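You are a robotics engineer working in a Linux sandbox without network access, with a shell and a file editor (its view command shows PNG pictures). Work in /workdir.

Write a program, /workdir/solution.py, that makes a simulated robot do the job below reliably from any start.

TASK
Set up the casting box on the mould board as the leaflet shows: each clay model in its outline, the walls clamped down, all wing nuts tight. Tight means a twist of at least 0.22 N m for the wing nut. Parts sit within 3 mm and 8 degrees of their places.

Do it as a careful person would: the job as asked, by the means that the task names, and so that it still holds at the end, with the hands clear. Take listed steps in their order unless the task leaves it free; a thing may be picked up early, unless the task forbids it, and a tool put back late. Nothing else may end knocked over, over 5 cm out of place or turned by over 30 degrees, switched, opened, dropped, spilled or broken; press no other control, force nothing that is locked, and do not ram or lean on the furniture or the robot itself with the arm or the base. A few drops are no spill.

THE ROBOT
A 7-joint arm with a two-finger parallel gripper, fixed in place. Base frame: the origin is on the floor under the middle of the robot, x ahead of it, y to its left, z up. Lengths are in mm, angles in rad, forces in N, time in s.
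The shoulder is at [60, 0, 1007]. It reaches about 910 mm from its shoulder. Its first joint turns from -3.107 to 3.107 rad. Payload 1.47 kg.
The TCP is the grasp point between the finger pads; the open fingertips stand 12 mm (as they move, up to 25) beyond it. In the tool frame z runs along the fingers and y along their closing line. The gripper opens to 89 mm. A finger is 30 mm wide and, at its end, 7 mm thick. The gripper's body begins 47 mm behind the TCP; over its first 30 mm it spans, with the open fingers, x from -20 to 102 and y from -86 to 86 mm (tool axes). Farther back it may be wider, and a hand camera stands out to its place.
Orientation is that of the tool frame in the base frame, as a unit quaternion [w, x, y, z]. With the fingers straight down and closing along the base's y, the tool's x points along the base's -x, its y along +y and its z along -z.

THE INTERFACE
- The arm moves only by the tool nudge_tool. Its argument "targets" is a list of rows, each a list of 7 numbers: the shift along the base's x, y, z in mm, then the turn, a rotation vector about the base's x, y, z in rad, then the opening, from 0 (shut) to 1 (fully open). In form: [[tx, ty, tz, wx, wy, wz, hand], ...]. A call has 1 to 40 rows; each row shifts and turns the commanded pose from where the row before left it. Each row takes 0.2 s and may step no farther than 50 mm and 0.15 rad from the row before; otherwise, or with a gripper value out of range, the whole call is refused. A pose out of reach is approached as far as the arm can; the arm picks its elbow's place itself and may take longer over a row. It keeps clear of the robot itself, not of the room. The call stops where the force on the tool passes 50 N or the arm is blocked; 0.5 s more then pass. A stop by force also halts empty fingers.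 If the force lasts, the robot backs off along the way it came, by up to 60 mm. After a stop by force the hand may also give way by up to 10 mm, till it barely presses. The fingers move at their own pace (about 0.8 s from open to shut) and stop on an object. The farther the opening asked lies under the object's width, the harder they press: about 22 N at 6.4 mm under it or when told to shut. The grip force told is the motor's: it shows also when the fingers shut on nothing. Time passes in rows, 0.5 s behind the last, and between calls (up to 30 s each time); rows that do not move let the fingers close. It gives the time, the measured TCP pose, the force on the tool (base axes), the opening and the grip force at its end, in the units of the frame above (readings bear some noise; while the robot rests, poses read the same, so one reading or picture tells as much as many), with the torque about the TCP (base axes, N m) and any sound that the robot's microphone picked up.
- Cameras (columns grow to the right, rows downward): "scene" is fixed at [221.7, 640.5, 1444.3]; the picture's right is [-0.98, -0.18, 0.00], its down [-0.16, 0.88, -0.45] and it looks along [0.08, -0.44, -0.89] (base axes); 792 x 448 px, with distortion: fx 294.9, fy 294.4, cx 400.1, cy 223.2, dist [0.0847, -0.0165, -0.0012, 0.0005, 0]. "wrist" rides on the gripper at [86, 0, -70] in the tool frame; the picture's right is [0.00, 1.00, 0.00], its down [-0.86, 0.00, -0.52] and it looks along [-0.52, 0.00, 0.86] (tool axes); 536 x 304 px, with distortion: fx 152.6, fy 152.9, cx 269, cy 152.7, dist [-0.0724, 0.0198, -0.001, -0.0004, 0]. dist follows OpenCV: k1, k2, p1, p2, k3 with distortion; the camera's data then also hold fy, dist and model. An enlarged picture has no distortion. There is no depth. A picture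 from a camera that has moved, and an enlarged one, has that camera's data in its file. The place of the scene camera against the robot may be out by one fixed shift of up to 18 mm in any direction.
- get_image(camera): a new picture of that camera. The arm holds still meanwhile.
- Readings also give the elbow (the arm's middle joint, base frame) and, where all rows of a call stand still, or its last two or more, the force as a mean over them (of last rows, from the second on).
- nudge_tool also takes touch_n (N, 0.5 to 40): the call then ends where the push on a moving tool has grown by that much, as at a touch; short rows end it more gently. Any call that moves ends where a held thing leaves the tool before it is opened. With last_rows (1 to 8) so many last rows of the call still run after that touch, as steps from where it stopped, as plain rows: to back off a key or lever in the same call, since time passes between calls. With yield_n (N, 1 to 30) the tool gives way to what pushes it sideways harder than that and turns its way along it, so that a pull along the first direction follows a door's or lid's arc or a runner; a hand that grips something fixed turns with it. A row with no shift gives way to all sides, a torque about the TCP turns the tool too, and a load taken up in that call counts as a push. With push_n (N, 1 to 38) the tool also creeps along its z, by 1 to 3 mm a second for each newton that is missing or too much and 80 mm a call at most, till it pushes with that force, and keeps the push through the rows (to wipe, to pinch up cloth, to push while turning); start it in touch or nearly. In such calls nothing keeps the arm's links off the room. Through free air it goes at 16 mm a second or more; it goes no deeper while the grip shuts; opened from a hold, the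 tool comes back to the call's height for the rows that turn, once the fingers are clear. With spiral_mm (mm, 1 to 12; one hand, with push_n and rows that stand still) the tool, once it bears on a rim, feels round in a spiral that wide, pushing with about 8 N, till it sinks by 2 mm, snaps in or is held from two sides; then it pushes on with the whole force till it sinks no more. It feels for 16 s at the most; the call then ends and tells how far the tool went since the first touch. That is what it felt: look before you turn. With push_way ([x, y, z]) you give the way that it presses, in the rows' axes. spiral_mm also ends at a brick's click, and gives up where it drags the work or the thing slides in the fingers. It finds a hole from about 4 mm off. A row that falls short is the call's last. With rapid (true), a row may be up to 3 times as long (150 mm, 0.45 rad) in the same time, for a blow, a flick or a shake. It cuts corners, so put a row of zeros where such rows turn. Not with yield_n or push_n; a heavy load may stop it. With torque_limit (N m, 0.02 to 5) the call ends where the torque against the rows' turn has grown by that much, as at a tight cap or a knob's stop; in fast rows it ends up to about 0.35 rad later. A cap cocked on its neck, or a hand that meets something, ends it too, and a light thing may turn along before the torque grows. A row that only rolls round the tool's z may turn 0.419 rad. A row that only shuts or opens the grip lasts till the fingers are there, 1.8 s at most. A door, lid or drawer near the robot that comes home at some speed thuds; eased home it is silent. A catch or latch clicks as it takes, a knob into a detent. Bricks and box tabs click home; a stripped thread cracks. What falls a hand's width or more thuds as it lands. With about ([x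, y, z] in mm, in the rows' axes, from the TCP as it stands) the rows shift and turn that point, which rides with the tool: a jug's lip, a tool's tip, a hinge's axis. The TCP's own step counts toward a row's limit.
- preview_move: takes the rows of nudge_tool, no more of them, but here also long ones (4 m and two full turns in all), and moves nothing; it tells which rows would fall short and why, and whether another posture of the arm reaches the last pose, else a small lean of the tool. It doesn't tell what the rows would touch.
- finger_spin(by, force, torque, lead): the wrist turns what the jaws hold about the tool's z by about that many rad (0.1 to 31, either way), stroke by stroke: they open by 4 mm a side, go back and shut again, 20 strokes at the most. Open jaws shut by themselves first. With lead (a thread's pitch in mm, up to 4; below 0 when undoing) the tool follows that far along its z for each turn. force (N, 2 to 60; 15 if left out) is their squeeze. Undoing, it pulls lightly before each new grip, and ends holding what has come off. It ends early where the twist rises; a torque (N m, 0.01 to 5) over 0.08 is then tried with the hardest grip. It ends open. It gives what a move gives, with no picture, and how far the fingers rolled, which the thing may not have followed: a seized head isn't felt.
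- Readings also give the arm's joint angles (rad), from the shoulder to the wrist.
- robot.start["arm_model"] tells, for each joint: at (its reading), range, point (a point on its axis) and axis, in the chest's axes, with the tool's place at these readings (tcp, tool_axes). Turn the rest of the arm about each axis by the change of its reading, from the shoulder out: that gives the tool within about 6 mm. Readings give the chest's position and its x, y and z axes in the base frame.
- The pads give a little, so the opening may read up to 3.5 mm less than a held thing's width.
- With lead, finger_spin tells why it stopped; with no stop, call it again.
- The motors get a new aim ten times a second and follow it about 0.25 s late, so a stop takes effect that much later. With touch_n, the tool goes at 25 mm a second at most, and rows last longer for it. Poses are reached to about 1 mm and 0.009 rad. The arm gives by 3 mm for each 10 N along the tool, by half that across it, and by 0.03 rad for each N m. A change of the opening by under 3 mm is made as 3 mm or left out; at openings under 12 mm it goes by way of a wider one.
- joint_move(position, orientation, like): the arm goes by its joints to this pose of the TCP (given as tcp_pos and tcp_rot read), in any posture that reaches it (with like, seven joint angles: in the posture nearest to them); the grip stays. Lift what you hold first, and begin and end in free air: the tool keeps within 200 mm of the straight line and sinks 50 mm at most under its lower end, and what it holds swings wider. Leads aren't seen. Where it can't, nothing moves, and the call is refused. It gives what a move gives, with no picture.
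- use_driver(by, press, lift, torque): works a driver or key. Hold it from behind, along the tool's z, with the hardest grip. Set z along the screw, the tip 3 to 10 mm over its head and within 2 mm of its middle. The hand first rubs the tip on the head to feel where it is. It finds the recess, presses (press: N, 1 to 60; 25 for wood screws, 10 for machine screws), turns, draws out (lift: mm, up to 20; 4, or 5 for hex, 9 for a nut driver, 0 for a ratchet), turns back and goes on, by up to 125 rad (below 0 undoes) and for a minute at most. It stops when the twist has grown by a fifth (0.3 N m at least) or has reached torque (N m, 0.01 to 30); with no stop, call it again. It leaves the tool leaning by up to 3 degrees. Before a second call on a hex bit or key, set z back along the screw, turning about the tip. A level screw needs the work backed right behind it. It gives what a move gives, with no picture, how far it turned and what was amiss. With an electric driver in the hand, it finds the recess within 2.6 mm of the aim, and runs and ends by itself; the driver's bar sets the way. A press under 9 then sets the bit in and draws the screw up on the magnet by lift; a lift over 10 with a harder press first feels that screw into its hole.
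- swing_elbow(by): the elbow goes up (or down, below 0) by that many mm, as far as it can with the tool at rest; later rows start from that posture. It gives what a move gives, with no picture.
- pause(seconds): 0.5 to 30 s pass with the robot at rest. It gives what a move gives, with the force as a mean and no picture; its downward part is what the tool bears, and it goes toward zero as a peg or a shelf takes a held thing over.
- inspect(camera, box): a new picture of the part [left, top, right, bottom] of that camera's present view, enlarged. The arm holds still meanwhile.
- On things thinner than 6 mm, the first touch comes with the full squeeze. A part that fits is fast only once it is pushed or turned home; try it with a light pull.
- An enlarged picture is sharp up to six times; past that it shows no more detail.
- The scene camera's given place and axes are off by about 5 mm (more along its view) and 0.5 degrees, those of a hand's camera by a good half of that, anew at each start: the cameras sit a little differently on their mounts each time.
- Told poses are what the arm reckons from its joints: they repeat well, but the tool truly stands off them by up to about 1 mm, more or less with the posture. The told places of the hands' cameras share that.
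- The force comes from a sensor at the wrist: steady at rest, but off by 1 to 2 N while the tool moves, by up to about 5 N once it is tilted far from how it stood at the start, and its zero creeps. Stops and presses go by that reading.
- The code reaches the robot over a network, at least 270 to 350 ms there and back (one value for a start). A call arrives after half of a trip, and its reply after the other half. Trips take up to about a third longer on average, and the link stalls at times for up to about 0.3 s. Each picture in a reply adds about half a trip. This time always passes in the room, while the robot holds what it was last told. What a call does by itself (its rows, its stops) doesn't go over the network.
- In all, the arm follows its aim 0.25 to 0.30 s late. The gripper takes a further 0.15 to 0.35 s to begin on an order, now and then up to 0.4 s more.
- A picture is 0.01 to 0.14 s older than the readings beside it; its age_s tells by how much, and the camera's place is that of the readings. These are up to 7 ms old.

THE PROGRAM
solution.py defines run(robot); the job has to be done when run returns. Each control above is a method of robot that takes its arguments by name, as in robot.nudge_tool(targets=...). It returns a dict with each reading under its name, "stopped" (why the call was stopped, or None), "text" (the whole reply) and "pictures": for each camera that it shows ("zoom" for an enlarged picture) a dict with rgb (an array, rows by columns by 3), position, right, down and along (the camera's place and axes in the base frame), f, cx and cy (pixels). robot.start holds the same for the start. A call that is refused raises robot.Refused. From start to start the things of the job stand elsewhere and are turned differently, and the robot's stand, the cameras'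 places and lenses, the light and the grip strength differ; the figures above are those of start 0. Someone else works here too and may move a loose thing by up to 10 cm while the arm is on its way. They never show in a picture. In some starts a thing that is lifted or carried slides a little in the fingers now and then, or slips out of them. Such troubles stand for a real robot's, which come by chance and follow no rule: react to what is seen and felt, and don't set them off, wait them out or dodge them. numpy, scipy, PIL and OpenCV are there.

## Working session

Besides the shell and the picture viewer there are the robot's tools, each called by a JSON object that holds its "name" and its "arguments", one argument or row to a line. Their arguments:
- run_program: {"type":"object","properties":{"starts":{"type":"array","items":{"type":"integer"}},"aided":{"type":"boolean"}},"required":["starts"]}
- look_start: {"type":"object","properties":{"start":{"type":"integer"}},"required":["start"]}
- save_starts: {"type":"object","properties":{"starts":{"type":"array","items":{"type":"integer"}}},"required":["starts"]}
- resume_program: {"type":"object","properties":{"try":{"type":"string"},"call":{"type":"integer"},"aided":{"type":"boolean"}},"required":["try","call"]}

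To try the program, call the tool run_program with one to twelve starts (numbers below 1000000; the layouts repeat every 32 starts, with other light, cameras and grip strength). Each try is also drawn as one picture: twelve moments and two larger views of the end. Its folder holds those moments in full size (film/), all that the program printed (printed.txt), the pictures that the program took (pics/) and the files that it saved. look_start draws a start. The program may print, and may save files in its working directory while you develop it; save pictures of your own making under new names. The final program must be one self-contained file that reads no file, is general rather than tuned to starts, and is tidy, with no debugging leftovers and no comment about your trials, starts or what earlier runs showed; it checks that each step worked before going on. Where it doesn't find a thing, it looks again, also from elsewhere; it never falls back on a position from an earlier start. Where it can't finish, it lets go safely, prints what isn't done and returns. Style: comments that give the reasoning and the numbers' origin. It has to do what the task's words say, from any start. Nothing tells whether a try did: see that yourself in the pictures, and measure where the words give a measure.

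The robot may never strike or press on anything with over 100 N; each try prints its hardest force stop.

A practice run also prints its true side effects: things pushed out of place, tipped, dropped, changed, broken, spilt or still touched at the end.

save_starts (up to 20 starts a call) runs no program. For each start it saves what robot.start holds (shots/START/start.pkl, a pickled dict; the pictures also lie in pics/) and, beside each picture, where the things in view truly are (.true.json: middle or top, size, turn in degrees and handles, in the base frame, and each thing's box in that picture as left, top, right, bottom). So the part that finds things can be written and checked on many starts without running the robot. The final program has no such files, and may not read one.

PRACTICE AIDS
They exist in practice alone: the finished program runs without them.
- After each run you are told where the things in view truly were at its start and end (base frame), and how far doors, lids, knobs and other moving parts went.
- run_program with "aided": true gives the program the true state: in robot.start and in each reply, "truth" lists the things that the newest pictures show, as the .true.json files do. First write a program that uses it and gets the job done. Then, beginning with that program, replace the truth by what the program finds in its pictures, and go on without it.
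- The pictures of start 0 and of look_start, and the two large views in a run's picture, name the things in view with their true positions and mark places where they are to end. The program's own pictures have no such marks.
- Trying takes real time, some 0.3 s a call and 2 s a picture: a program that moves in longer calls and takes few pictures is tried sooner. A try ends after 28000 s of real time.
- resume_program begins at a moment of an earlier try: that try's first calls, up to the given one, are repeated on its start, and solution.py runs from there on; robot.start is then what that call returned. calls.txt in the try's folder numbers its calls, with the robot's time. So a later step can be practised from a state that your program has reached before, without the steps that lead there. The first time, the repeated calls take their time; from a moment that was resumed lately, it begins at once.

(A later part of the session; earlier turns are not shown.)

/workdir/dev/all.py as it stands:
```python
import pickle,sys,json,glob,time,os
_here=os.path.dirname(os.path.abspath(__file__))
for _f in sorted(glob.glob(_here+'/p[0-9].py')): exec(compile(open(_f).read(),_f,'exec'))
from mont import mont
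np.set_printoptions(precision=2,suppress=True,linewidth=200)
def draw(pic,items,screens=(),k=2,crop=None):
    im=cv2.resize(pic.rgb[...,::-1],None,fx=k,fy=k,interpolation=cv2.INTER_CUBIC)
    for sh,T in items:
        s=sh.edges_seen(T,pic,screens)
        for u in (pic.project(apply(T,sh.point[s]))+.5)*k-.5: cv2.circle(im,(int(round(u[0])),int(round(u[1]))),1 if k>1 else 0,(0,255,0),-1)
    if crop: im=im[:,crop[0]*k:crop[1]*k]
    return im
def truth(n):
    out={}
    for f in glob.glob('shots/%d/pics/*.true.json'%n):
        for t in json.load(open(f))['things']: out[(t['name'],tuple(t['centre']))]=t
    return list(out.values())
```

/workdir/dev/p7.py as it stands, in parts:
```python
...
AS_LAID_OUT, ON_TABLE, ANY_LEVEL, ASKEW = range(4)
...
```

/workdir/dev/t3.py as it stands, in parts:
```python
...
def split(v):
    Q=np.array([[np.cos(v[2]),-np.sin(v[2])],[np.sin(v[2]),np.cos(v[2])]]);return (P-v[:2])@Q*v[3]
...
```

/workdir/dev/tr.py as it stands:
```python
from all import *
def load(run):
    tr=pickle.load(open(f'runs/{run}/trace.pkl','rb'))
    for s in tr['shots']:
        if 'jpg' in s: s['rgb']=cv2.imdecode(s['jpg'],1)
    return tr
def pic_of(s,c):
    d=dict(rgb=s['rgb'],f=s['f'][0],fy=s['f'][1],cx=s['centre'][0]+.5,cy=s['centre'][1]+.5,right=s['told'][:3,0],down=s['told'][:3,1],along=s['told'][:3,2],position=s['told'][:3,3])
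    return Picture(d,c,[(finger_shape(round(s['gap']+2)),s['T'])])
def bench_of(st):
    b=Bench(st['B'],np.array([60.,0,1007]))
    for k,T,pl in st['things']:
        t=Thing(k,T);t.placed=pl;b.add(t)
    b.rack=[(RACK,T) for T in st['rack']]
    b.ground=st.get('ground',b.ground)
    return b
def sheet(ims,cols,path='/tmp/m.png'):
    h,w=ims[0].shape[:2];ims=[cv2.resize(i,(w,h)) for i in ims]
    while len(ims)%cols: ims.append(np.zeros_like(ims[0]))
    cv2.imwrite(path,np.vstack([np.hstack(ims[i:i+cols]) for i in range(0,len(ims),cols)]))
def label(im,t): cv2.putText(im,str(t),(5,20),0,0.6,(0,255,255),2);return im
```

```bash
cd /workdir && cat > dev/ev.py <<'E'
"""one line for each drop: what followed"""
import sys,re
for run in sys.argv[1:]:
    print('##',run);cur=None
    for l in open(f'runs/{run}/log.txt'):
        w=l.split()
        if len(w)<3 or not w[0].isdigit(): continue
        s=' '.join(w[2:]);s=re.sub(r'(\d)\.\d*([\], ])',r'\1\2',s) if 'CHAOS' in s or 'stray' in s or 'truth' in s else s
        if 'CHAOS drop' in s:
            if cur is None: cur=[w[0]]
            cur.append(re.sub(r'row \d+ at ','',s[11:]).replace('[ ','['))
        elif cur is None:
            if 'FAILED' in s: cur=[w[0],s[7:40]]
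        elif s.startswith('locate'):
            m=re.search(r'locate (.*) (True|False) \[.* (\d+)\.\d* *\].*lean (\d+)( ASKEW)? merit (\[([\d.]+))?',s)
            if m[7]: cur.append('%s(z%s l%s%s m%s)'%(m[1][0],m[3],m[4],'A'*bool(m[5]),m[7]) if m[2]=='True' else 'NOTFOUND m'+m[7])
        elif s.startswith('truth') and 'A m' in cur[-1]: cur.append('<%s t%s>'%(s.split()[3],s.split()[4]))
        elif 'FAILED' in s and not ('slipped' in s and '[' in cur[-1]): cur.append('F:'+s[7:].replace('the ','')[:20])
        elif s.split()[0] in('aside','stood','shove','anew'): cur.append(s.split()[0]+'-'*('False' in s))
        elif 'stray' in s: print(' '.join(cur),s);cur=None
        elif 'LOST' in s: cur.append('LOST')
        elif 'installed' in s: print(' '.join(cur),'OK');cur=None
    if cur: print(' '.join(cur))
E
python3 dev/ev.py 029_start4{4,5,6,7}
```

```text
## 029_start44
43 owl [181 47 49] o(z745 l0 m1.21) shove- aside o(z745 l0 m1.25) OK
86 bear [1 33 48] b(z763 l0 m1.22) OK
113 pig [165 16 48] p(z745 l0 m1.35) OK
144 paw [20 -28 63] p(z763 l0 m1.06) OK
176 heart [169 -3 48] h(z745 l0 m1.34) OK
206 leaf [326 139 41 ] l(z745 l0 m1.34) OK
234 long wall [-71 66 79] l(z762 l90 m1.07) aside l(z744 l90 m1.3) stood l(z765 l0 m1.28) OK
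303 short wall [-162 -27 126] s(z744 l90 m0.81) aside s(z744 l90 m1.25) stood s(z765 l0 m1.32) anew anew OK
443 bar [100 24 136] b(z809 l0 m1.16) OK
469 bar [-272 64 37] b(z745 l0 m0.98) OK
## 029_start45
42 the owl slipped out of the finger o(z746 l0 m1.3) owl [142 49 49] o(z746 l0 m1.32) F:jaws shut to 0 mm, o o(z746 l0 m0.96) OK
93 bear [446 -94 47] b(z746 l0 m1.22) OK
120 pig [63 34 48] p(z764 l0 m1.21) OK
146 paw [46 4 49 ] NOTFOUND m1.0 F:no paw is to be foun LOST stray [95 13 7] 0 [758, 775] away 52
173 heart [226 8 64] h(z746 l0 m1.17) OK
216 long wall [-50 72 79] l(z784 l0 m0.86) F:jaws shut to 0 mm, l l(z756 l90 m0.98) F:jaws shut to 0 mm, l l(z762 l90 m0.93) F:jaws shut to 0 mm, l l(z744 l90 m0.83) F:jaws shut to 24 mm,  LOST stray [-102 89 13] 65 [751, 792] away 131
273 long wall [-218 13 163] l(z744 l90 m0.9) aside l(z744 l90 m1.3) stood l(z766 l0 m1.27) aside l(z766 l0 m1.28) aside l(z766 l0 m1.27) aside l(z766 l0 m1.27) aside l(z766 l0 m1.27) aside F:too many steps LOST stray [370 152 7] 0 [740, 792] away 1
374 the short wall slipped out of the s(z772 l0 m1.11) short wall [-41 27 125] s(z762 l90 m1.3) aside s(z744 l90 m1.3) stood s(z766 l0 m1.31) anew F:short wall slipped o s(z762 l90 m0.93) F:jaws shut to 0 mm, s s(z762 l90 m0.9) F:jaws shut to 0 mm, s s(z744 l90 m0.75) F:a finger met somethi LOST stray [194 -6 -4] 90 [740, 768] away 46
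537 the short wall slipped out of the s(z762 l90 m0.83) F:jaws shut to 0 mm, s s(z750 l90 m0.77) shove- n(z748 l90 m0.92) n(z748 l90 m1.04) aside s(z750 l90 m0.84) shove- n(z748 l90 m0.92) n(z748 l90 m1.12) aside s(z750 l90 m0.83) shove- n(z748 l90 m1.0) n(z748 l90 m1.11) aside s(z750 l90 m0.82) shove- n(z748 l90 m0.91) n(z748 l90 m1.12) aside s(z744 l90 m0.84) shove- n(z748 l90 m0.91) n(z748 l90 m1.09) aside s(z750 l90 m0.83) shove- n(z748 l90 m0.91) n(z748 l90 m1.11) aside F:too many steps LOST stray [161 9 -0] 79 [740, 777] away 8
## 029_start46
42 owl [-60 28 49] o(z764 l0 m1.04) F:owl slipped out of f o(z764 l0 m1.14) F:owl slipped out of f o(z764 l0 m1.17) OK
106 pig [64 44 77] p(z764 l0 m1.12) OK
132 paw [329 70 38 ] p(z746 l0 m1.29) OK
245 the short wall slipped out of the s(z772 l0 m1.21) short wall [-224 -14 126 ] s(z744 l90 m1.26) aside s(z744 l90 m1.19) stood s(z744 l90 m1.24) F:short wall slipped o s(z744 l90 m1.28) stood s(z744 l90 m1.27) aside s(z744 l90 m1.28) stood F:too many steps LOST stray [347 129 -14] 90 [740, 749] away 36
## 029_start47
41 owl [75 59 49 ] o(z764 l0 m1.15) OK
75 bear [49 41 48] b(z764 l0 m1.18) OK
130 heart [59 -34 64] h(z764 l0 m1.19) OK
158 leaf [98 5 49] l(z764 l0 m1.14) F:leaf doesn't go into aside l(z746 l0 m1.32) OK
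296 long wall [-103 85 154] l(z750 l90 m0.94) stood l(z744 l90 m1.04) aside l(z744 l90 m1.27) stood l(z766 l0 m1.25) OK
383 short wall [-38 43 156] F:robot refused a move s(z772 l0 m0.79) F:jaws shut to 0 mm, s s(z750 l90 m0.81) F:jaws shut to 0 mm, s s(z744 l90 m0.98) F:jaws shut to 0 mm, s s(z772 l0 m0.82) F:short wall can't be  LOST stray [-35 8 32] 82 [767, 814] away 265
439 short wall [40 28 156] s(z784 l0 m0.9) F:jaws shut to 0 mm, s s(z766 l0 m0.75) F:jaws shut to 0 mm, s s(z784 l0 m0.82) F:jaws shut to 0 mm, s s(z784 l0 m0.82) F:jaws shut to 0 mm, s LOST stray [28 22 40] 86 [773, 825] away 133
```

```bash
cd /workdir && cat > dev/t_s.py <<'E'
"""python3 dev/t_s.py run:call ... : the first picture at or after each call"""
from tr import *
ims=[];C={}
for a in sys.argv[1:]:
    run,c=a.split(':');tr=C.setdefault(run,None) or load(run.replace('.','_start'));C[run]=tr
    s=next(s for s in tr['shots'] if s['call']>=int(c));ims.append(label(s['rgb'][...,::-1].copy(),f"{run}:{s['call']}"))
sheet(ims,3)
E
grep -hE "locate paw|stray" runs/029_start45/log.txt | cut -c1-60;  grep -hE "stray" runs/029_start47/log.txt | cut -c1-60; python3 dev/t_s.py 029.45:147 029.45:152 029.45:164 029.45:217 029.45:263 029.45:526 029.45:667 029.47:426 029.47:481
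```

```text
 139  328 locate paw True [546.6  52.9 746.1] moved 0.3 lean
 158  373 locate paw False [345.5 352.6 776.1] moved 0.0 lea
 162  384    stray [95.  13.6  7.9] 0 [758.0, 775.0] away 52
 261  630    stray [-102.3   89.2   13.9] 65 [751.0, 792.0] 
 363  923    stray [370.7 152.3   7.9] 0 [740.0, 792.0] away
 490 1230    stray [194.7  -6.9  -4.1] 90 [740.0, 768.0] awa
 668 1648    stray [161.5   9.4  -0.1] 79 [740.0, 777.0] awa
 426  950    stray [-35.7   8.9  32.7] 82 [767.0, 814.0] awa
 481 1092    stray [28.3 22.8 40.7] 86 [773.0, 825.0] away 1
```

View /tmp/m.png

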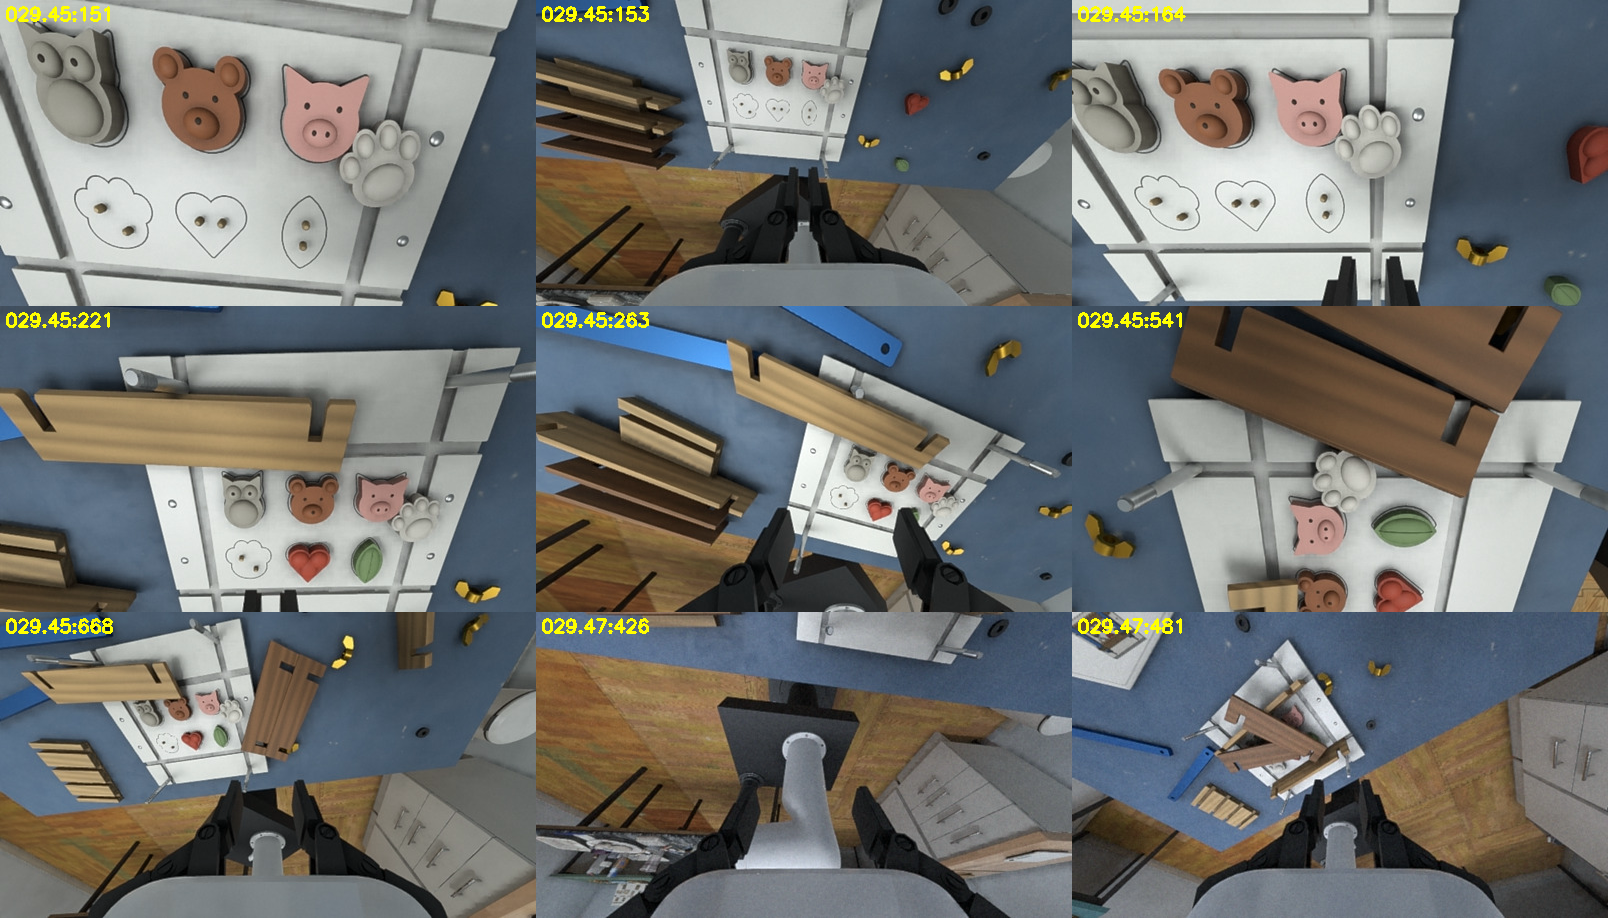

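```bash
cd /workdir && ls && ls dev && wc -l dev/p*.py && cat mk.sh
```

```text
dev
mk.sh
mont.py
pics
runs
shots
solution.py
start0
t1.py
all.py
bak1
base.py
boards.pkl
cal0.pkl
cal0.py
chaos.py
chaos_part.py
dbg.py
e1.py
e2.py
e3.py
e4.py
e5.py
e6.py
e7.py
ev.py
fake.py
fake2.py
lab.py
lab_part.py
labc.py
lg.sh
lh.sh
mkres.py
mont.py
p1.py
p2.py
p3.py
p4.py
p5.py
p6.py
p7.py
p8.py
p9.py
s.sh
solution_026_dbg.py
sub.py
sv.py
t10.py
t11.py
t12.py
t13.py
t14.py
t15.py
t16.py
t17.py
t18.py
t19.py
t2.py
t20.py
t3.py
t4.py
t5.py
t6.py
t7.py
t8.py
t9.py
t_a.py
t_dip.py
t_dip2.py
t_h.py
t_hull.py
t_lay.py
t_loc.py
t_m.py
t_n.py
t_o.py
t_peg.py
t_r.py
t_s.py
t_seat.py
t_spot.py
t_stud.py
t_w.py
tr.py
util.py
v1
x0.py
x1.py
x2.py
   358 dev/p1.py
   126 dev/p2.py
   182 dev/p3.py
   229 dev/p4.py
   229 dev/p5.py
   160 dev/p6.py
   180 dev/p7.py
   339 dev/p8.py
   220 dev/p9.py
  2023 total
cd /workdir; cat dev/p[0-9].py ${1:+dev/$1.py} > solution.py; python3 -c "import solution"
```

```bash
cd /workdir && cat dev/p1*.py dev/p2*.py
```

```text
import contextlib
import functools
import itertools

import cv2
import numpy as np
from scipy import fft, ndimage, optimize
from scipy.spatial.transform import Rotation

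# ---------------------------------------------------------------------------
# Poses are 4 x 4 matrices; lengths are in mm, angles in rad.
# ---------------------------------------------------------------------------
UP = np.array([0.0, 0.0, 1.0])


def pose(p=(0, 0, 0), turn=(0, 0, 0)):
    """The pose at p, turned by the rotation vector turn."""
    T = np.eye(4)
    T[:3, :3] = Rotation.from_rotvec(turn).as_matrix()
    T[:3, 3] = p
    return T


def flat(x, y, z, yaw=0.0):
    return pose((x, y, z), (0, 0, yaw))


def inv(T):
    return np.linalg.inv(T)


def apply(T, points):
    return np.asarray(points, float) @ T[:3, :3].T + T[:3, 3]


def rotvec(T):
    return Rotation.from_matrix(T[:3, :3]).as_rotvec()


def yaw_of(T):
    return np.arctan2(T[1, 0], T[0, 0])


def lean_of(T):
    """The angle between a pose's z axis and the vertical."""
    return np.arccos(np.clip(T[2, 2], -1, 1))


def wrap(angle, period=2 * np.pi):
    return (angle + period / 2) % period - period / 2


def unit(v):
    v = np.asarray(v, float)
    return v / np.maximum(np.linalg.norm(v, axis=-1, keepdims=True), 1e-9)


def shifted(T, shift):
    """T moved by a shift in the outer frame."""
    return pose(shift) @ T


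def box(points, T, margin):
    """The corners of a box round points that are given in the frame T."""
    return apply(T, list(itertools.product(*zip(points.min(0) - margin, points.max(0) + margin))))


def stepped(T, step, axes):
    """T shifted by step[:3] and turned about its origin by step[3:], both given in axes."""
    out = T.copy()
    out[:3, :3] = Rotation.from_rotvec(axes @ step[3:]).as_matrix() @ T[:3, :3]
    out[:3, 3] += axes @ step[:3]
    return out


def difference(T, start, axes):
    """The step that leads from start to T (the inverse of stepped)."""
    return np.r_[axes.T @ (T[:3, 3] - start[:3, 3]), axes.T @ rotvec(T @ inv(start))]


# ---------------------------------------------------------------------------
# Shapes: unions of convex prisms, with the edges that a camera can see.
# ---------------------------------------------------------------------------
def oval(x, y, a, b=None, sides=40):
    t = np.linspace(0, 2 * np.pi, sides, endpoint=False)
    return np.c_[x + a * np.cos(t), y + (b or a) * np.sin(t)]


def rect(x0, x1, y0, y1):
    return np.array([[x0, y0], [x1, y0], [x1, y1], [x0, y1]], float)


def mirrored(*polygons):
    """The polygons and their mirror images across x = 0."""
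    return [np.array(p, float) * (s, 1) for p in polygons for s in (1, -1)]


# Stands a prism that is drawn in x and y up, so that its drawing lies in x and z.
STANDING = pose(turn=(np.pi / 2, 0, 0))


class Shape:
    lines = False

    def __init__(self, prisms, holes=(), step=1.5, bevel=0.0):
        """prisms: (convex polygon, from z, to z[, frame]); holes: rims as (x, y, z, radius, facing).

        The edges are sampled every step mm. bevel is how far rounding sets an edge back.
        """
        self.hulls, self.corners, samples = [], [], []
        for polygon, z0, z1, *frame in prisms:
            samples.append(self._add_prism(np.array(polygon, float), z0, z1, *frame or [np.eye(4)], step))
        samples = np.vstack(samples)
        point, _, face_a, face_b = np.split(samples[:, :12], 4, axis=1)
        # An edge that lies inside the union or flush in a neighbour's face doesn't show.
        buried = self.holds(point + 0.2 * face_a - 0.1 * face_b) | self.holds(point + 0.2 * face_b - 0.1 * face_a)
        samples[:, :3] -= bevel * unit(face_a + face_b) * samples[:, 12:]
        samples = [samples[~buried]]
        for x, y, z, radius, facing in holes:
            t = np.linspace(0, 2 * np.pi, 28, endpoint=False)
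            out = np.c_[np.cos(t), np.sin(t), 0 * t]
            face = np.tile(facing * UP, (len(t), 1))
            samples.append(np.c_[(x, y, z) + radius * out, np.cross(UP, out), face, face, 1 + 0 * t])
        samples = np.vstack(samples)
        self.point, self.tangent, self.face_a, self.face_b = np.split(samples[:, :12], 4, axis=1)
        self.sharp = samples[:, 12] > 0
        self.bevel = bevel
        self.vertices = np.vstack(self.corners)
        self.middle = (self.vertices.min(0) + self.vertices.max(0)) / 2
        self.radius = np.linalg.norm(self.vertices - self.middle, axis=1).max()

    def _add_prism(self, a, z0, z1, frame, step):
        if cv2.contourArea(a.astype(np.float32), True) < 0:
            a = a[::-1]
        low, high = (np.c_[a, np.full(len(a), z)] for z in (z0, z1))
        side = unit(np.cross(np.roll(low, -1, 0) - low, UP))
        edges = []
        for i in range(len(a)):
            j = (i + 1) % len(a)
            # Sides that meet at under 25 degrees stand for one curved face.
            edges += [(low[i], low[j], side[i], -UP, 1), (high[i], high[j], side[i], UP, 1),
                      (low[j], high[j], side[i], side[j], side[i] @ side[j] < 0.9)]
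        samples = []
        for p, q, face_a, face_b, sharp in edges:
            n = max(1, round(np.linalg.norm(q - p) / step))
            points = apply(frame, p + (np.arange(n)[:, None] + 0.5) / n * (q - p))
            ways = np.array([unit(q - p), face_a, face_b]) @ frame[:3, :3].T
            samples.append(np.c_[points, np.tile(np.r_[ways.ravel(), sharp], (n, 1))])
        normals = np.vstack([side, UP, -UP]) @ frame[:3, :3].T
        self.hulls.append((normals, (normals * apply(frame, np.vstack([low, high[0], low[0]]))).sum(1)))
        self.corners.append(apply(frame, np.vstack([low, high])))
        return np.vstack(samples)

    def holds(self, points):
        return np.any([(points @ normals.T < offsets).all(1) for normals, offsets in self.hulls], axis=0)

    def hides(self, points, eye, margin):
        """Which points the shape, grown by margin, hides from the eye (all in its own frame)."""
        ray, hidden = eye - points, np.zeros(len(points), bool)
        if (np.linalg.norm(np.cross(unit(ray), self.middle - eye), axis=1) > self.radius + 2).all():
            return hidden
        for normals, offsets in self.hulls:
            rate = ray @ normals.T + 1e-9
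            cut = (offsets + margin - points @ normals.T) / rate
            enter = np.where(rate < 0, cut, 0).max(1).clip(0)
            hidden |= np.where(rate > 0, cut, 1).min(1).clip(None, 1) > enter
        return hidden

    def edges_from(self, eye):
        """Indices of the edge samples that show from a point in the shape's own frame."""
        ray = eye - self.point
        front_a, front_b = (ray * self.face_a).sum(1) > 0, (ray * self.face_b).sum(1) > 0
        seen = np.flatnonzero(np.where(self.sharp, front_a | front_b, front_a != front_b))
        return seen[~self.hides(self.point[seen], eye, -0.15 - self.bevel)]

    def edges_seen(self, T, picture, screens=()):
        """Indices of the edge samples that show in a picture with the shape at T.

        screens: other things, as (shape, pose), that may stand in the way.
        """
        shown = picture.shows(apply(T, self.point), 4)
        if not shown.any():
            return np.flatnonzero(shown)
        seen = self.edges_from(apply(inv(T), picture.eye))
        seen = seen[shown[seen]]
        for shape, place in picture.screens + list(screens):
            to_screen = inv(place)
            seen = seen[~shape.hides(apply(to_screen @ T, self.point[seen]), apply(to_screen, picture.eye), 0.7)]
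        return seen


# ---------------------------------------------------------------------------
# Pictures, and fitting shapes to the edges in them.
# ---------------------------------------------------------------------------
def told_camera(data):
    T = np.eye(4)
    u, _, v = np.linalg.svd(np.array([data["right"], data["down"], data["along"]]).T)
    T[:3, :3], T[:3, 3] = u @ v, data["position"]
    return T


class Picture:
    def __init__(self, data, correction=np.eye(4), screens=()):
        """correction: the camera's true pose in the frame of its told pose. screens: the fingers."""
        self.rgb, self.screens = data["rgb"], list(screens)
        self.f = np.array([data["f"], data.get("fy", data["f"])])
        self.centre = np.array([data["cx"], data["cy"]]) - 0.5    # told from the first pixel's corner
        self.dist = data.get("dist")
        self.told = told_camera(data)
        self.correct(correction)
        # The square root evens out the contrast of edges in light and in shade.
        self.tone = cv2.GaussianBlur(np.sqrt(self.rgb.astype(np.float32) + 8), (0, 0), 0.9)
        self._tensors = {}

    def correct(self, correction):
        self.camera = self.told @ correction
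        self.eye = self.camera[:3, 3]

    def local(self, points):
        return (points - self.eye) @ self.camera[:3, :3]

    def project(self, points):
        X = self.local(np.asarray(points, float))
        xy = X[..., :2] / np.maximum(X[..., 2:], 1e-3)
        if self.dist is not None:
            k1, k2, p1, p2, k3 = self.dist
            x, y = xy[..., 0].clip(-4, 4), xy[..., 1].clip(-4, 4)
            r2 = x * x + y * y
            k = 1 + r2 * (k1 + r2 * (k2 + r2 * k3))
            k = np.where(r2 < 5, k, 9)    # the lens polynomial means nothing far outside the view
            xy = np.stack([x * k + 2 * p1 * x * y + p2 * (r2 + 2 * x * x),
                           y * k + 2 * p2 * x * y + p1 * (r2 + 2 * y * y)], -1)
        return xy * self.f + self.centre

    def shows(self, points, border=0):
        uv = self.project(points)
        size = np.array(self.rgb.shape[1::-1])
        return (self.local(points)[..., 2] > 5) & (uv >= border).all(-1) & (uv <= size - 1 - border).all(-1)

    def pixels_per_mm(self, points):
        return self.f[0] / self.local(points)[..., 2]

    def sample(self, image, pixels):
        uv = pixels.astype(np.float32)
        return cv2.remap(image, uv[..., 0], uv[..., 1], cv2.INTER_LINEAR, borderMode=cv2.BORDER_REPLICATE)

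    def across(self, points, tangents):
        """The pixels of edge points and the edges' normals in the picture."""
        uv = self.project(points)
        return uv, unit(self.project(points + 0.2 * tangents) - uv)[:, ::-1] * (1, -1)

    def edge_score(self, pixels, normals, blur):
        """From 0 to 1: how well the picture, blurred by so many pixels, shows an edge with this normal."""
        blur = max(1, round(blur))
        if blur not in self._tensors:
            tone = cv2.GaussianBlur(self.tone, (0, 0), blur)
            gx, gy = (cv2.Sobel(tone, -1, i, 1 - i, scale=blur / 8) for i in (1, 0))
            self._tensors[blur] = np.dstack([(gx * gx).sum(2), (gx * gy).sum(2), (gy * gy).sum(2)])
        xx, xy, yy = np.moveaxis(self.sample(self._tensors[blur], pixels), -1, 0)
        nx, ny = normals.T
        over = xx * nx * nx + 2 * xy * nx * ny + yy * ny * ny
        strength = (np.sqrt(over.clip(0)) - 1.5 * np.sqrt((xx + yy - over).clip(0))).clip(0)
        return strength / (strength + 0.3)

    def find_edges(self, points, tangents, reach, lines=False):
        """Looks reach mm to both sides of predicted edge points (or of thin dark lines).

        Returns the pixels found, the normals, and a weight from 0 to 1 for each.
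        """
        uv, normals = self.across(points, tangents)
        span = np.maximum(reach * self.pixels_per_mm(points), 2.0)
        steps = np.arange(-np.ceil(span.max()) - 2, np.ceil(span.max()) + 2.1, 0.5)
        profile = self.sample(self.tone, uv[:, None] + steps[:, None] * normals[:, None])
        if lines:
            strength = ndimage.gaussian_filter1d(profile.mean(2), 2.0, axis=1, order=2).clip(0) * 16
        else:
            strength = np.linalg.norm(np.gradient(profile, axis=1), axis=2) * 2
        left, mid, right = strength[:, :-2], strength[:, 1:-1], strength[:, 2:]
        near = np.exp(-(steps[1:-1] / span[:, None]) ** 2) * (np.abs(steps[1:-1]) <= span[:, None])
        merit = (mid >= left) & (mid > right) & (mid > 0.08)
        merit = merit * mid / (mid + 0.4) * near
        best = (np.arange(len(uv)), merit.argmax(1))
        left, mid, right = left[best], mid[best], right[best]
        offset = steps[1:-1][best[1]] + 0.25 * (right - left) / np.maximum(2 * mid - left - right, 1e-6)
        weight = np.where(merit[best] > 0, mid / (mid + 0.2), 0)
        return uv + np.where(weight > 0, offset, 0)[:, None] * normals, normals, weight


class Fit:
    """A fitted pose. support: the share of the edges in view that were found where it puts them."""

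    def __init__(self, T, support, count):
        self.T, self.support, self.count = T, support, count


def refine(shape, T, pictures, spread, axes=np.eye(3), expected=None, screens=(),
           reaches=(2.5, 1.8, 1.2, 0.8, 0.6, 0.5)):
    """Gauss-Newton fit of a shape's edges, starting at T and searching ever less far.

    spread: how far the pose may be from expected (three shifts and three turns, in axes).
    """
    expected = T if expected is None else expected
    nudges = np.diag([0.1] * 3 + [0.002] * 3)
    support = count = 0
    for reach in reaches:
        matches = []
        for picture in pictures:
            seen = shape.edges_seen(T, picture, screens)
            if len(seen):
                points = apply(T, shape.point[seen])
                found = picture.find_edges(points, shape.tangent[seen] @ T[:3, :3].T, reach, shape.lines)
                matches.append((picture, shape.point[seen], picture.pixels_per_mm(points), *found))
        if not matches:
            return Fit(T, 0, 0)

        def misses(T):
            return np.concatenate([((p.project(apply(T, points)) - uv) * normals).sum(1) / scale
                                   for p, points, scale, uv, normals, _ in matches])

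        trust = np.concatenate([m[-1] for m in matches])
        for _ in range(2):
            miss = misses(T)
            J = np.array([(misses(stepped(T, n, axes)) - miss) / n.sum() for n in nudges]).T
            # Neighbouring samples share their errors, so each counts as good to 0.5 mm only.
            weight = trust / (1 + (miss / (0.4 * reach)) ** 2) / 0.5 ** 2
            prior = 1 / np.square(spread)
            step = -np.linalg.solve(J.T * weight @ J + np.diag(prior),
                                    J.T @ (weight * miss) + prior * difference(T, expected, axes))
            T = stepped(T, step, axes)
        # An edge counts as found within 0.45 mm, or within 0.7 pixels where those are coarser.
        slack = np.maximum(0.45, 0.7 / np.concatenate([m[2] for m in matches]))
        support, count = np.mean((trust > 0.3) & (np.abs(misses(T)) < slack)), len(trust)
    return Fit(T, support, count)


def sweep(shape, poses, shifts, pictures, blur, screens=(), keep=3):
    """Tries each pose with each shift on pictures blurred by blur mm; gives the best poses, shifted."""
    results = []
    for T in poses:
        total, count = np.zeros(len(shifts)), 0
        for picture in pictures:
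            seen = shape.edges_seen(T, picture, screens)
            seen = seen[::max(1, len(seen) // 120)]
            if len(seen):
                points = apply(T, shape.point[seen])
                _, normals = picture.across(points, shape.tangent[seen] @ T[:3, :3].T)
                scale = picture.pixels_per_mm(points).mean()
                total += picture.edge_score(picture.project(points + shifts[:, None]), normals, blur * scale).sum(1)
                count += len(seen)
        results.append((total.max() / (count + 10), shifted(T, shifts[total.argmax()])))
    return [T for _, T in sorted(results, key=lambda r: -r[0])[:keep]]


def grid(a, b, half_a, half_b, step):
    """Shifts along the directions a and b."""
    i, j = np.meshgrid(*(step * np.arange(-int(h / step), int(h / step) + 1) for h in (half_a, half_b)))
    return i.reshape(-1, 1) * np.asarray(a, float) + j.reshape(-1, 1) * np.asarray(b, float)


# ---------------------------------------------------------------------------
# The kit. Its sizes were measured in close-ups from the hand camera.
# Board frame: origin in the middle of its top, x along the long grooves,
# y toward the row of animals.
# ---------------------------------------------------------------------------
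BOARD_HALF, BOARD_THICK = (142.0, 137.0), 18.0
GROOVE_X, GROOVE_Y, GROOVE_HALF, GROOVE_DEPTH = 100.0, 72.0, 5.25, 6.0
STUD_Y, STUD_TOP = 118.0, 84.2
STUDS = [(sx * GROOVE_X, sy * STUD_Y) for sy in (1, -1) for sx in (-1, 1)]
MODEL_THICK, WALL_HEIGHT, BAR_THICK, WASHER_THICK = 12.0, 52.0, 12.0, 8.0
RELIEF = 5.0    # snouts, eyes and pads stand 4 to 6 mm proud of a model's face
SLOT, TAB = 10.7, 18.65    # the widths of a wall's slots, and of the tabs between them and its ends
WALL_TOP = WALL_HEIGHT - GROOVE_DEPTH
NUT_HEIGHT, NUT_SPAN, NUT_HUB = 21.0, 42.0, 8.0
PITCH = 1.25    # the studs are M8
THREAD_START = 7.7    # a nut slides down its stud until it is this far above its washer


def leaf_outline():
    t = np.linspace(-1, 1, 25)[:-1]
    half = np.c_[12.8 * (1 - t * t) ** 0.75, 22.8 * t]
    return [np.vstack([half, -half])]


# Each model's place on the board and the convex pieces of its outline.
MODELS = {
    "owl": ((-60, 32), [oval(0, -6, 17), oval(0, 9, 16, 11)] + mirrored([(15.6, 23.6), (15.4, 11), (5.2, 18)])),
    "bear": ((0, 32), [oval(0, -3, 19, 17)] + mirrored(oval(14, 13, 7, sides=24))),
    "pig": ((60, 32), [oval(0, -2, 19, 17)] + mirrored([(19.8, 19.6), (17.4, 4), (4.3, 13)])),
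    "paw": ((-60, -32), [oval(0, -6.2, 17, 14), rect(-12, 12, 0, 13)]
            + mirrored(oval(14.8, 5.6, 6.7, 7.8, 24), oval(6, 14.7, 6.2, 6.9, 24))),
    "heart": ((0, -32), [np.array([(0, -20.9), (18, -0.1), (0, 7), (-18, -0.1)])] + mirrored(oval(9.5, 7, 11))),
    "leaf": ((60, -32), leaf_outline()),
}
# Two pegs in each outline go into two holes in the model's back.
PEG_PLACES = {"owl": ((0, 10), (0, -10)), "bear": ((9, -2), (-9, -2)), "pig": ((7, 6), (-7, -7)),
              "paw": ((-7, 5), (7, -8)), "heart": ((7, 3), (-7, 3)), "leaf": ((0, 7), (0, -7))}


def wall_shape(half_length, slot, slots_up):
    """A 9 mm board with two slots, half its height deep and chamfered at their mouths."""
    a, b, c, h = slot - SLOT / 2, slot + SLOT / 2, 2.0, WALL_HEIGHT
    pieces = [np.array([(-a, 0), (a, 0), (a, h - c), (a - c, h), (c - a, h), (-a, h - c)]),
              rect(-half_length, half_length, 0, 25.4)]
    pieces += mirrored([(b, 0), (half_length, 0), (half_length, h), (b + c, h), (b, h - c)])
    return Shape([(p if slots_up else (0, h) + p * (1, -1), -4.5, 4.5, STANDING) for p in pieces],
                 step=2.0, bevel=0.3)


def bar_shape():
    t = np.linspace(0, np.pi / 2, 6)
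    corner = np.c_[128.5 + 4.5 * np.cos(t), 7.5 + 4.5 * np.sin(t)]
    outline = np.vstack([corner, corner[::-1] * (-1, 1), -corner, corner[::-1] * (1, -1)])
    return Shape([(outline, 0, BAR_THICK)], [(s * STUD_Y, 0, BAR_THICK, 4.75, 1) for s in (1, -1)],
                 step=2.5, bevel=0.15)


def nut_shape():
    """The origin is in the middle of the hub's foot, the wings spread along x."""
    wing = [(7, 1), (12.1, 2), (NUT_SPAN / 2, 9.9), (NUT_SPAN / 2, NUT_HEIGHT), (12.9, NUT_HEIGHT), (7, 11)]
    return Shape([(oval(0, 0, NUT_HUB, sides=28), 0, 10.9)] + [(w, -2, 2, STANDING) for w in mirrored(wing)],
                 [(0, 0, 0, 4.25, -1), (0, 0, 10.9, 4.25, 1)], step=1.0, bevel=0.15)


def board_shape():
    def fields(half, groove):
        return [(-half, -groove - GROOVE_HALF), (GROOVE_HALF - groove, groove - GROOVE_HALF),
                (groove + GROOVE_HALF, half)]

    x, y = BOARD_HALF
    prisms = [(rect(-x, x, -y, y), -BOARD_THICK, -GROOVE_DEPTH)]
    prisms += [(rect(*a, *b), -BOARD_THICK, 0) for a in fields(x, GROOVE_X) for b in fields(y, GROOVE_Y)]
    return Shape(prisms, step=3.0, bevel=0.3)


SHAPES = {name: Shape([(p, 0, MODEL_THICK) for p in pieces]) for name, (_, pieces) in MODELS.items()}
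SHAPES.update({
    "long wall": wall_shape(124.0, GROOVE_X, True),
    "short wall": wall_shape(96.0, GROOVE_Y, False),
    "bar": bar_shape(),
    "washer": Shape([(oval(0, 0, 11), 0, WASHER_THICK)], [(0, 0, WASHER_THICK, 4.6, 1), (0, 0, 0, 4.6, -1)],
                    bevel=0.3),
    "nut": nut_shape(),
    # The leaflet is an A3 sheet on a card stand, leaning back by 25 degrees.
    "leaflet": Shape([([(-97, 0), (97, 0), (29, 269)], -210, 210, flat(0, 0, 0, np.pi / 2) @ STANDING)], step=5.0),
    "tub": Shape([(oval(0, 0, 62), 0, 102), (oval(0, 0, 66.5), 102, 113)], step=4.0),
})
BOARD = board_shape()
PEGS = Shape([(oval(*np.add(place, peg), 2.6, sides=8), 0, 7)
              for name, (place, _) in MODELS.items() for peg in PEG_PLACES[name]], step=7)
RACK = Shape([(rect(-57, 57, -88, 88), 0, 17)], step=50)
# A stud ends in a 1 mm chamfer.
STUD = Shape([(oval(0, 0, 3.95, sides=20), 0, STUD_TOP - 1)], [(0, 0, STUD_TOP, 3.0, 1)], step=2.0)


class Outlines:
    """The lines printed on the board, which run 1.5 mm outside the models. They are fitted like a shape."""
    lines = True

    def __init__(self):
        points, tangents = [], []
        for name, (place, _) in MODELS.items():
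            shape = SHAPES[name]
            foot = np.flatnonzero(shape.face_b[:, 2] < -0.5)
            line = shape.point[foot] + 1.5 * shape.face_a[foot]
            clear = np.linalg.norm(line[:, None] - shape.point[foot], axis=2).min(1) > 1.45
            points.append(line[clear] + (*place, 0))
            tangents.append(shape.tangent[foot][clear])
        self.point, self.tangent = np.vstack(points), np.vstack(tangents)

    def edges_seen(self, T, picture, screens=()):
        return np.flatnonzero(picture.shows(apply(T, self.point), 4))


OUTLINES = Outlines()

# The places of the parts in the board frame, in the leaflet's order.
KIT = {name: [flat(*place, 0)] for name, (place, _) in MODELS.items()}
KIT.update({
    "long wall": [flat(0, side * GROOVE_Y, -GROOVE_DEPTH) for side in (1, -1)],
    "short wall": [flat(side * GROOVE_X, 0, -GROOVE_DEPTH, np.pi / 2) for side in (1, -1)],
    "bar": [flat(side * GROOVE_X, 0, WALL_TOP, np.pi / 2) for side in (1, -1)],
    "washer": [flat(x, y, WALL_TOP + BAR_THICK) for x, y in STUDS],
    "nut": [flat(x, y, WALL_TOP + BAR_THICK + WASHER_THICK) for x, y in STUDS],
})
```

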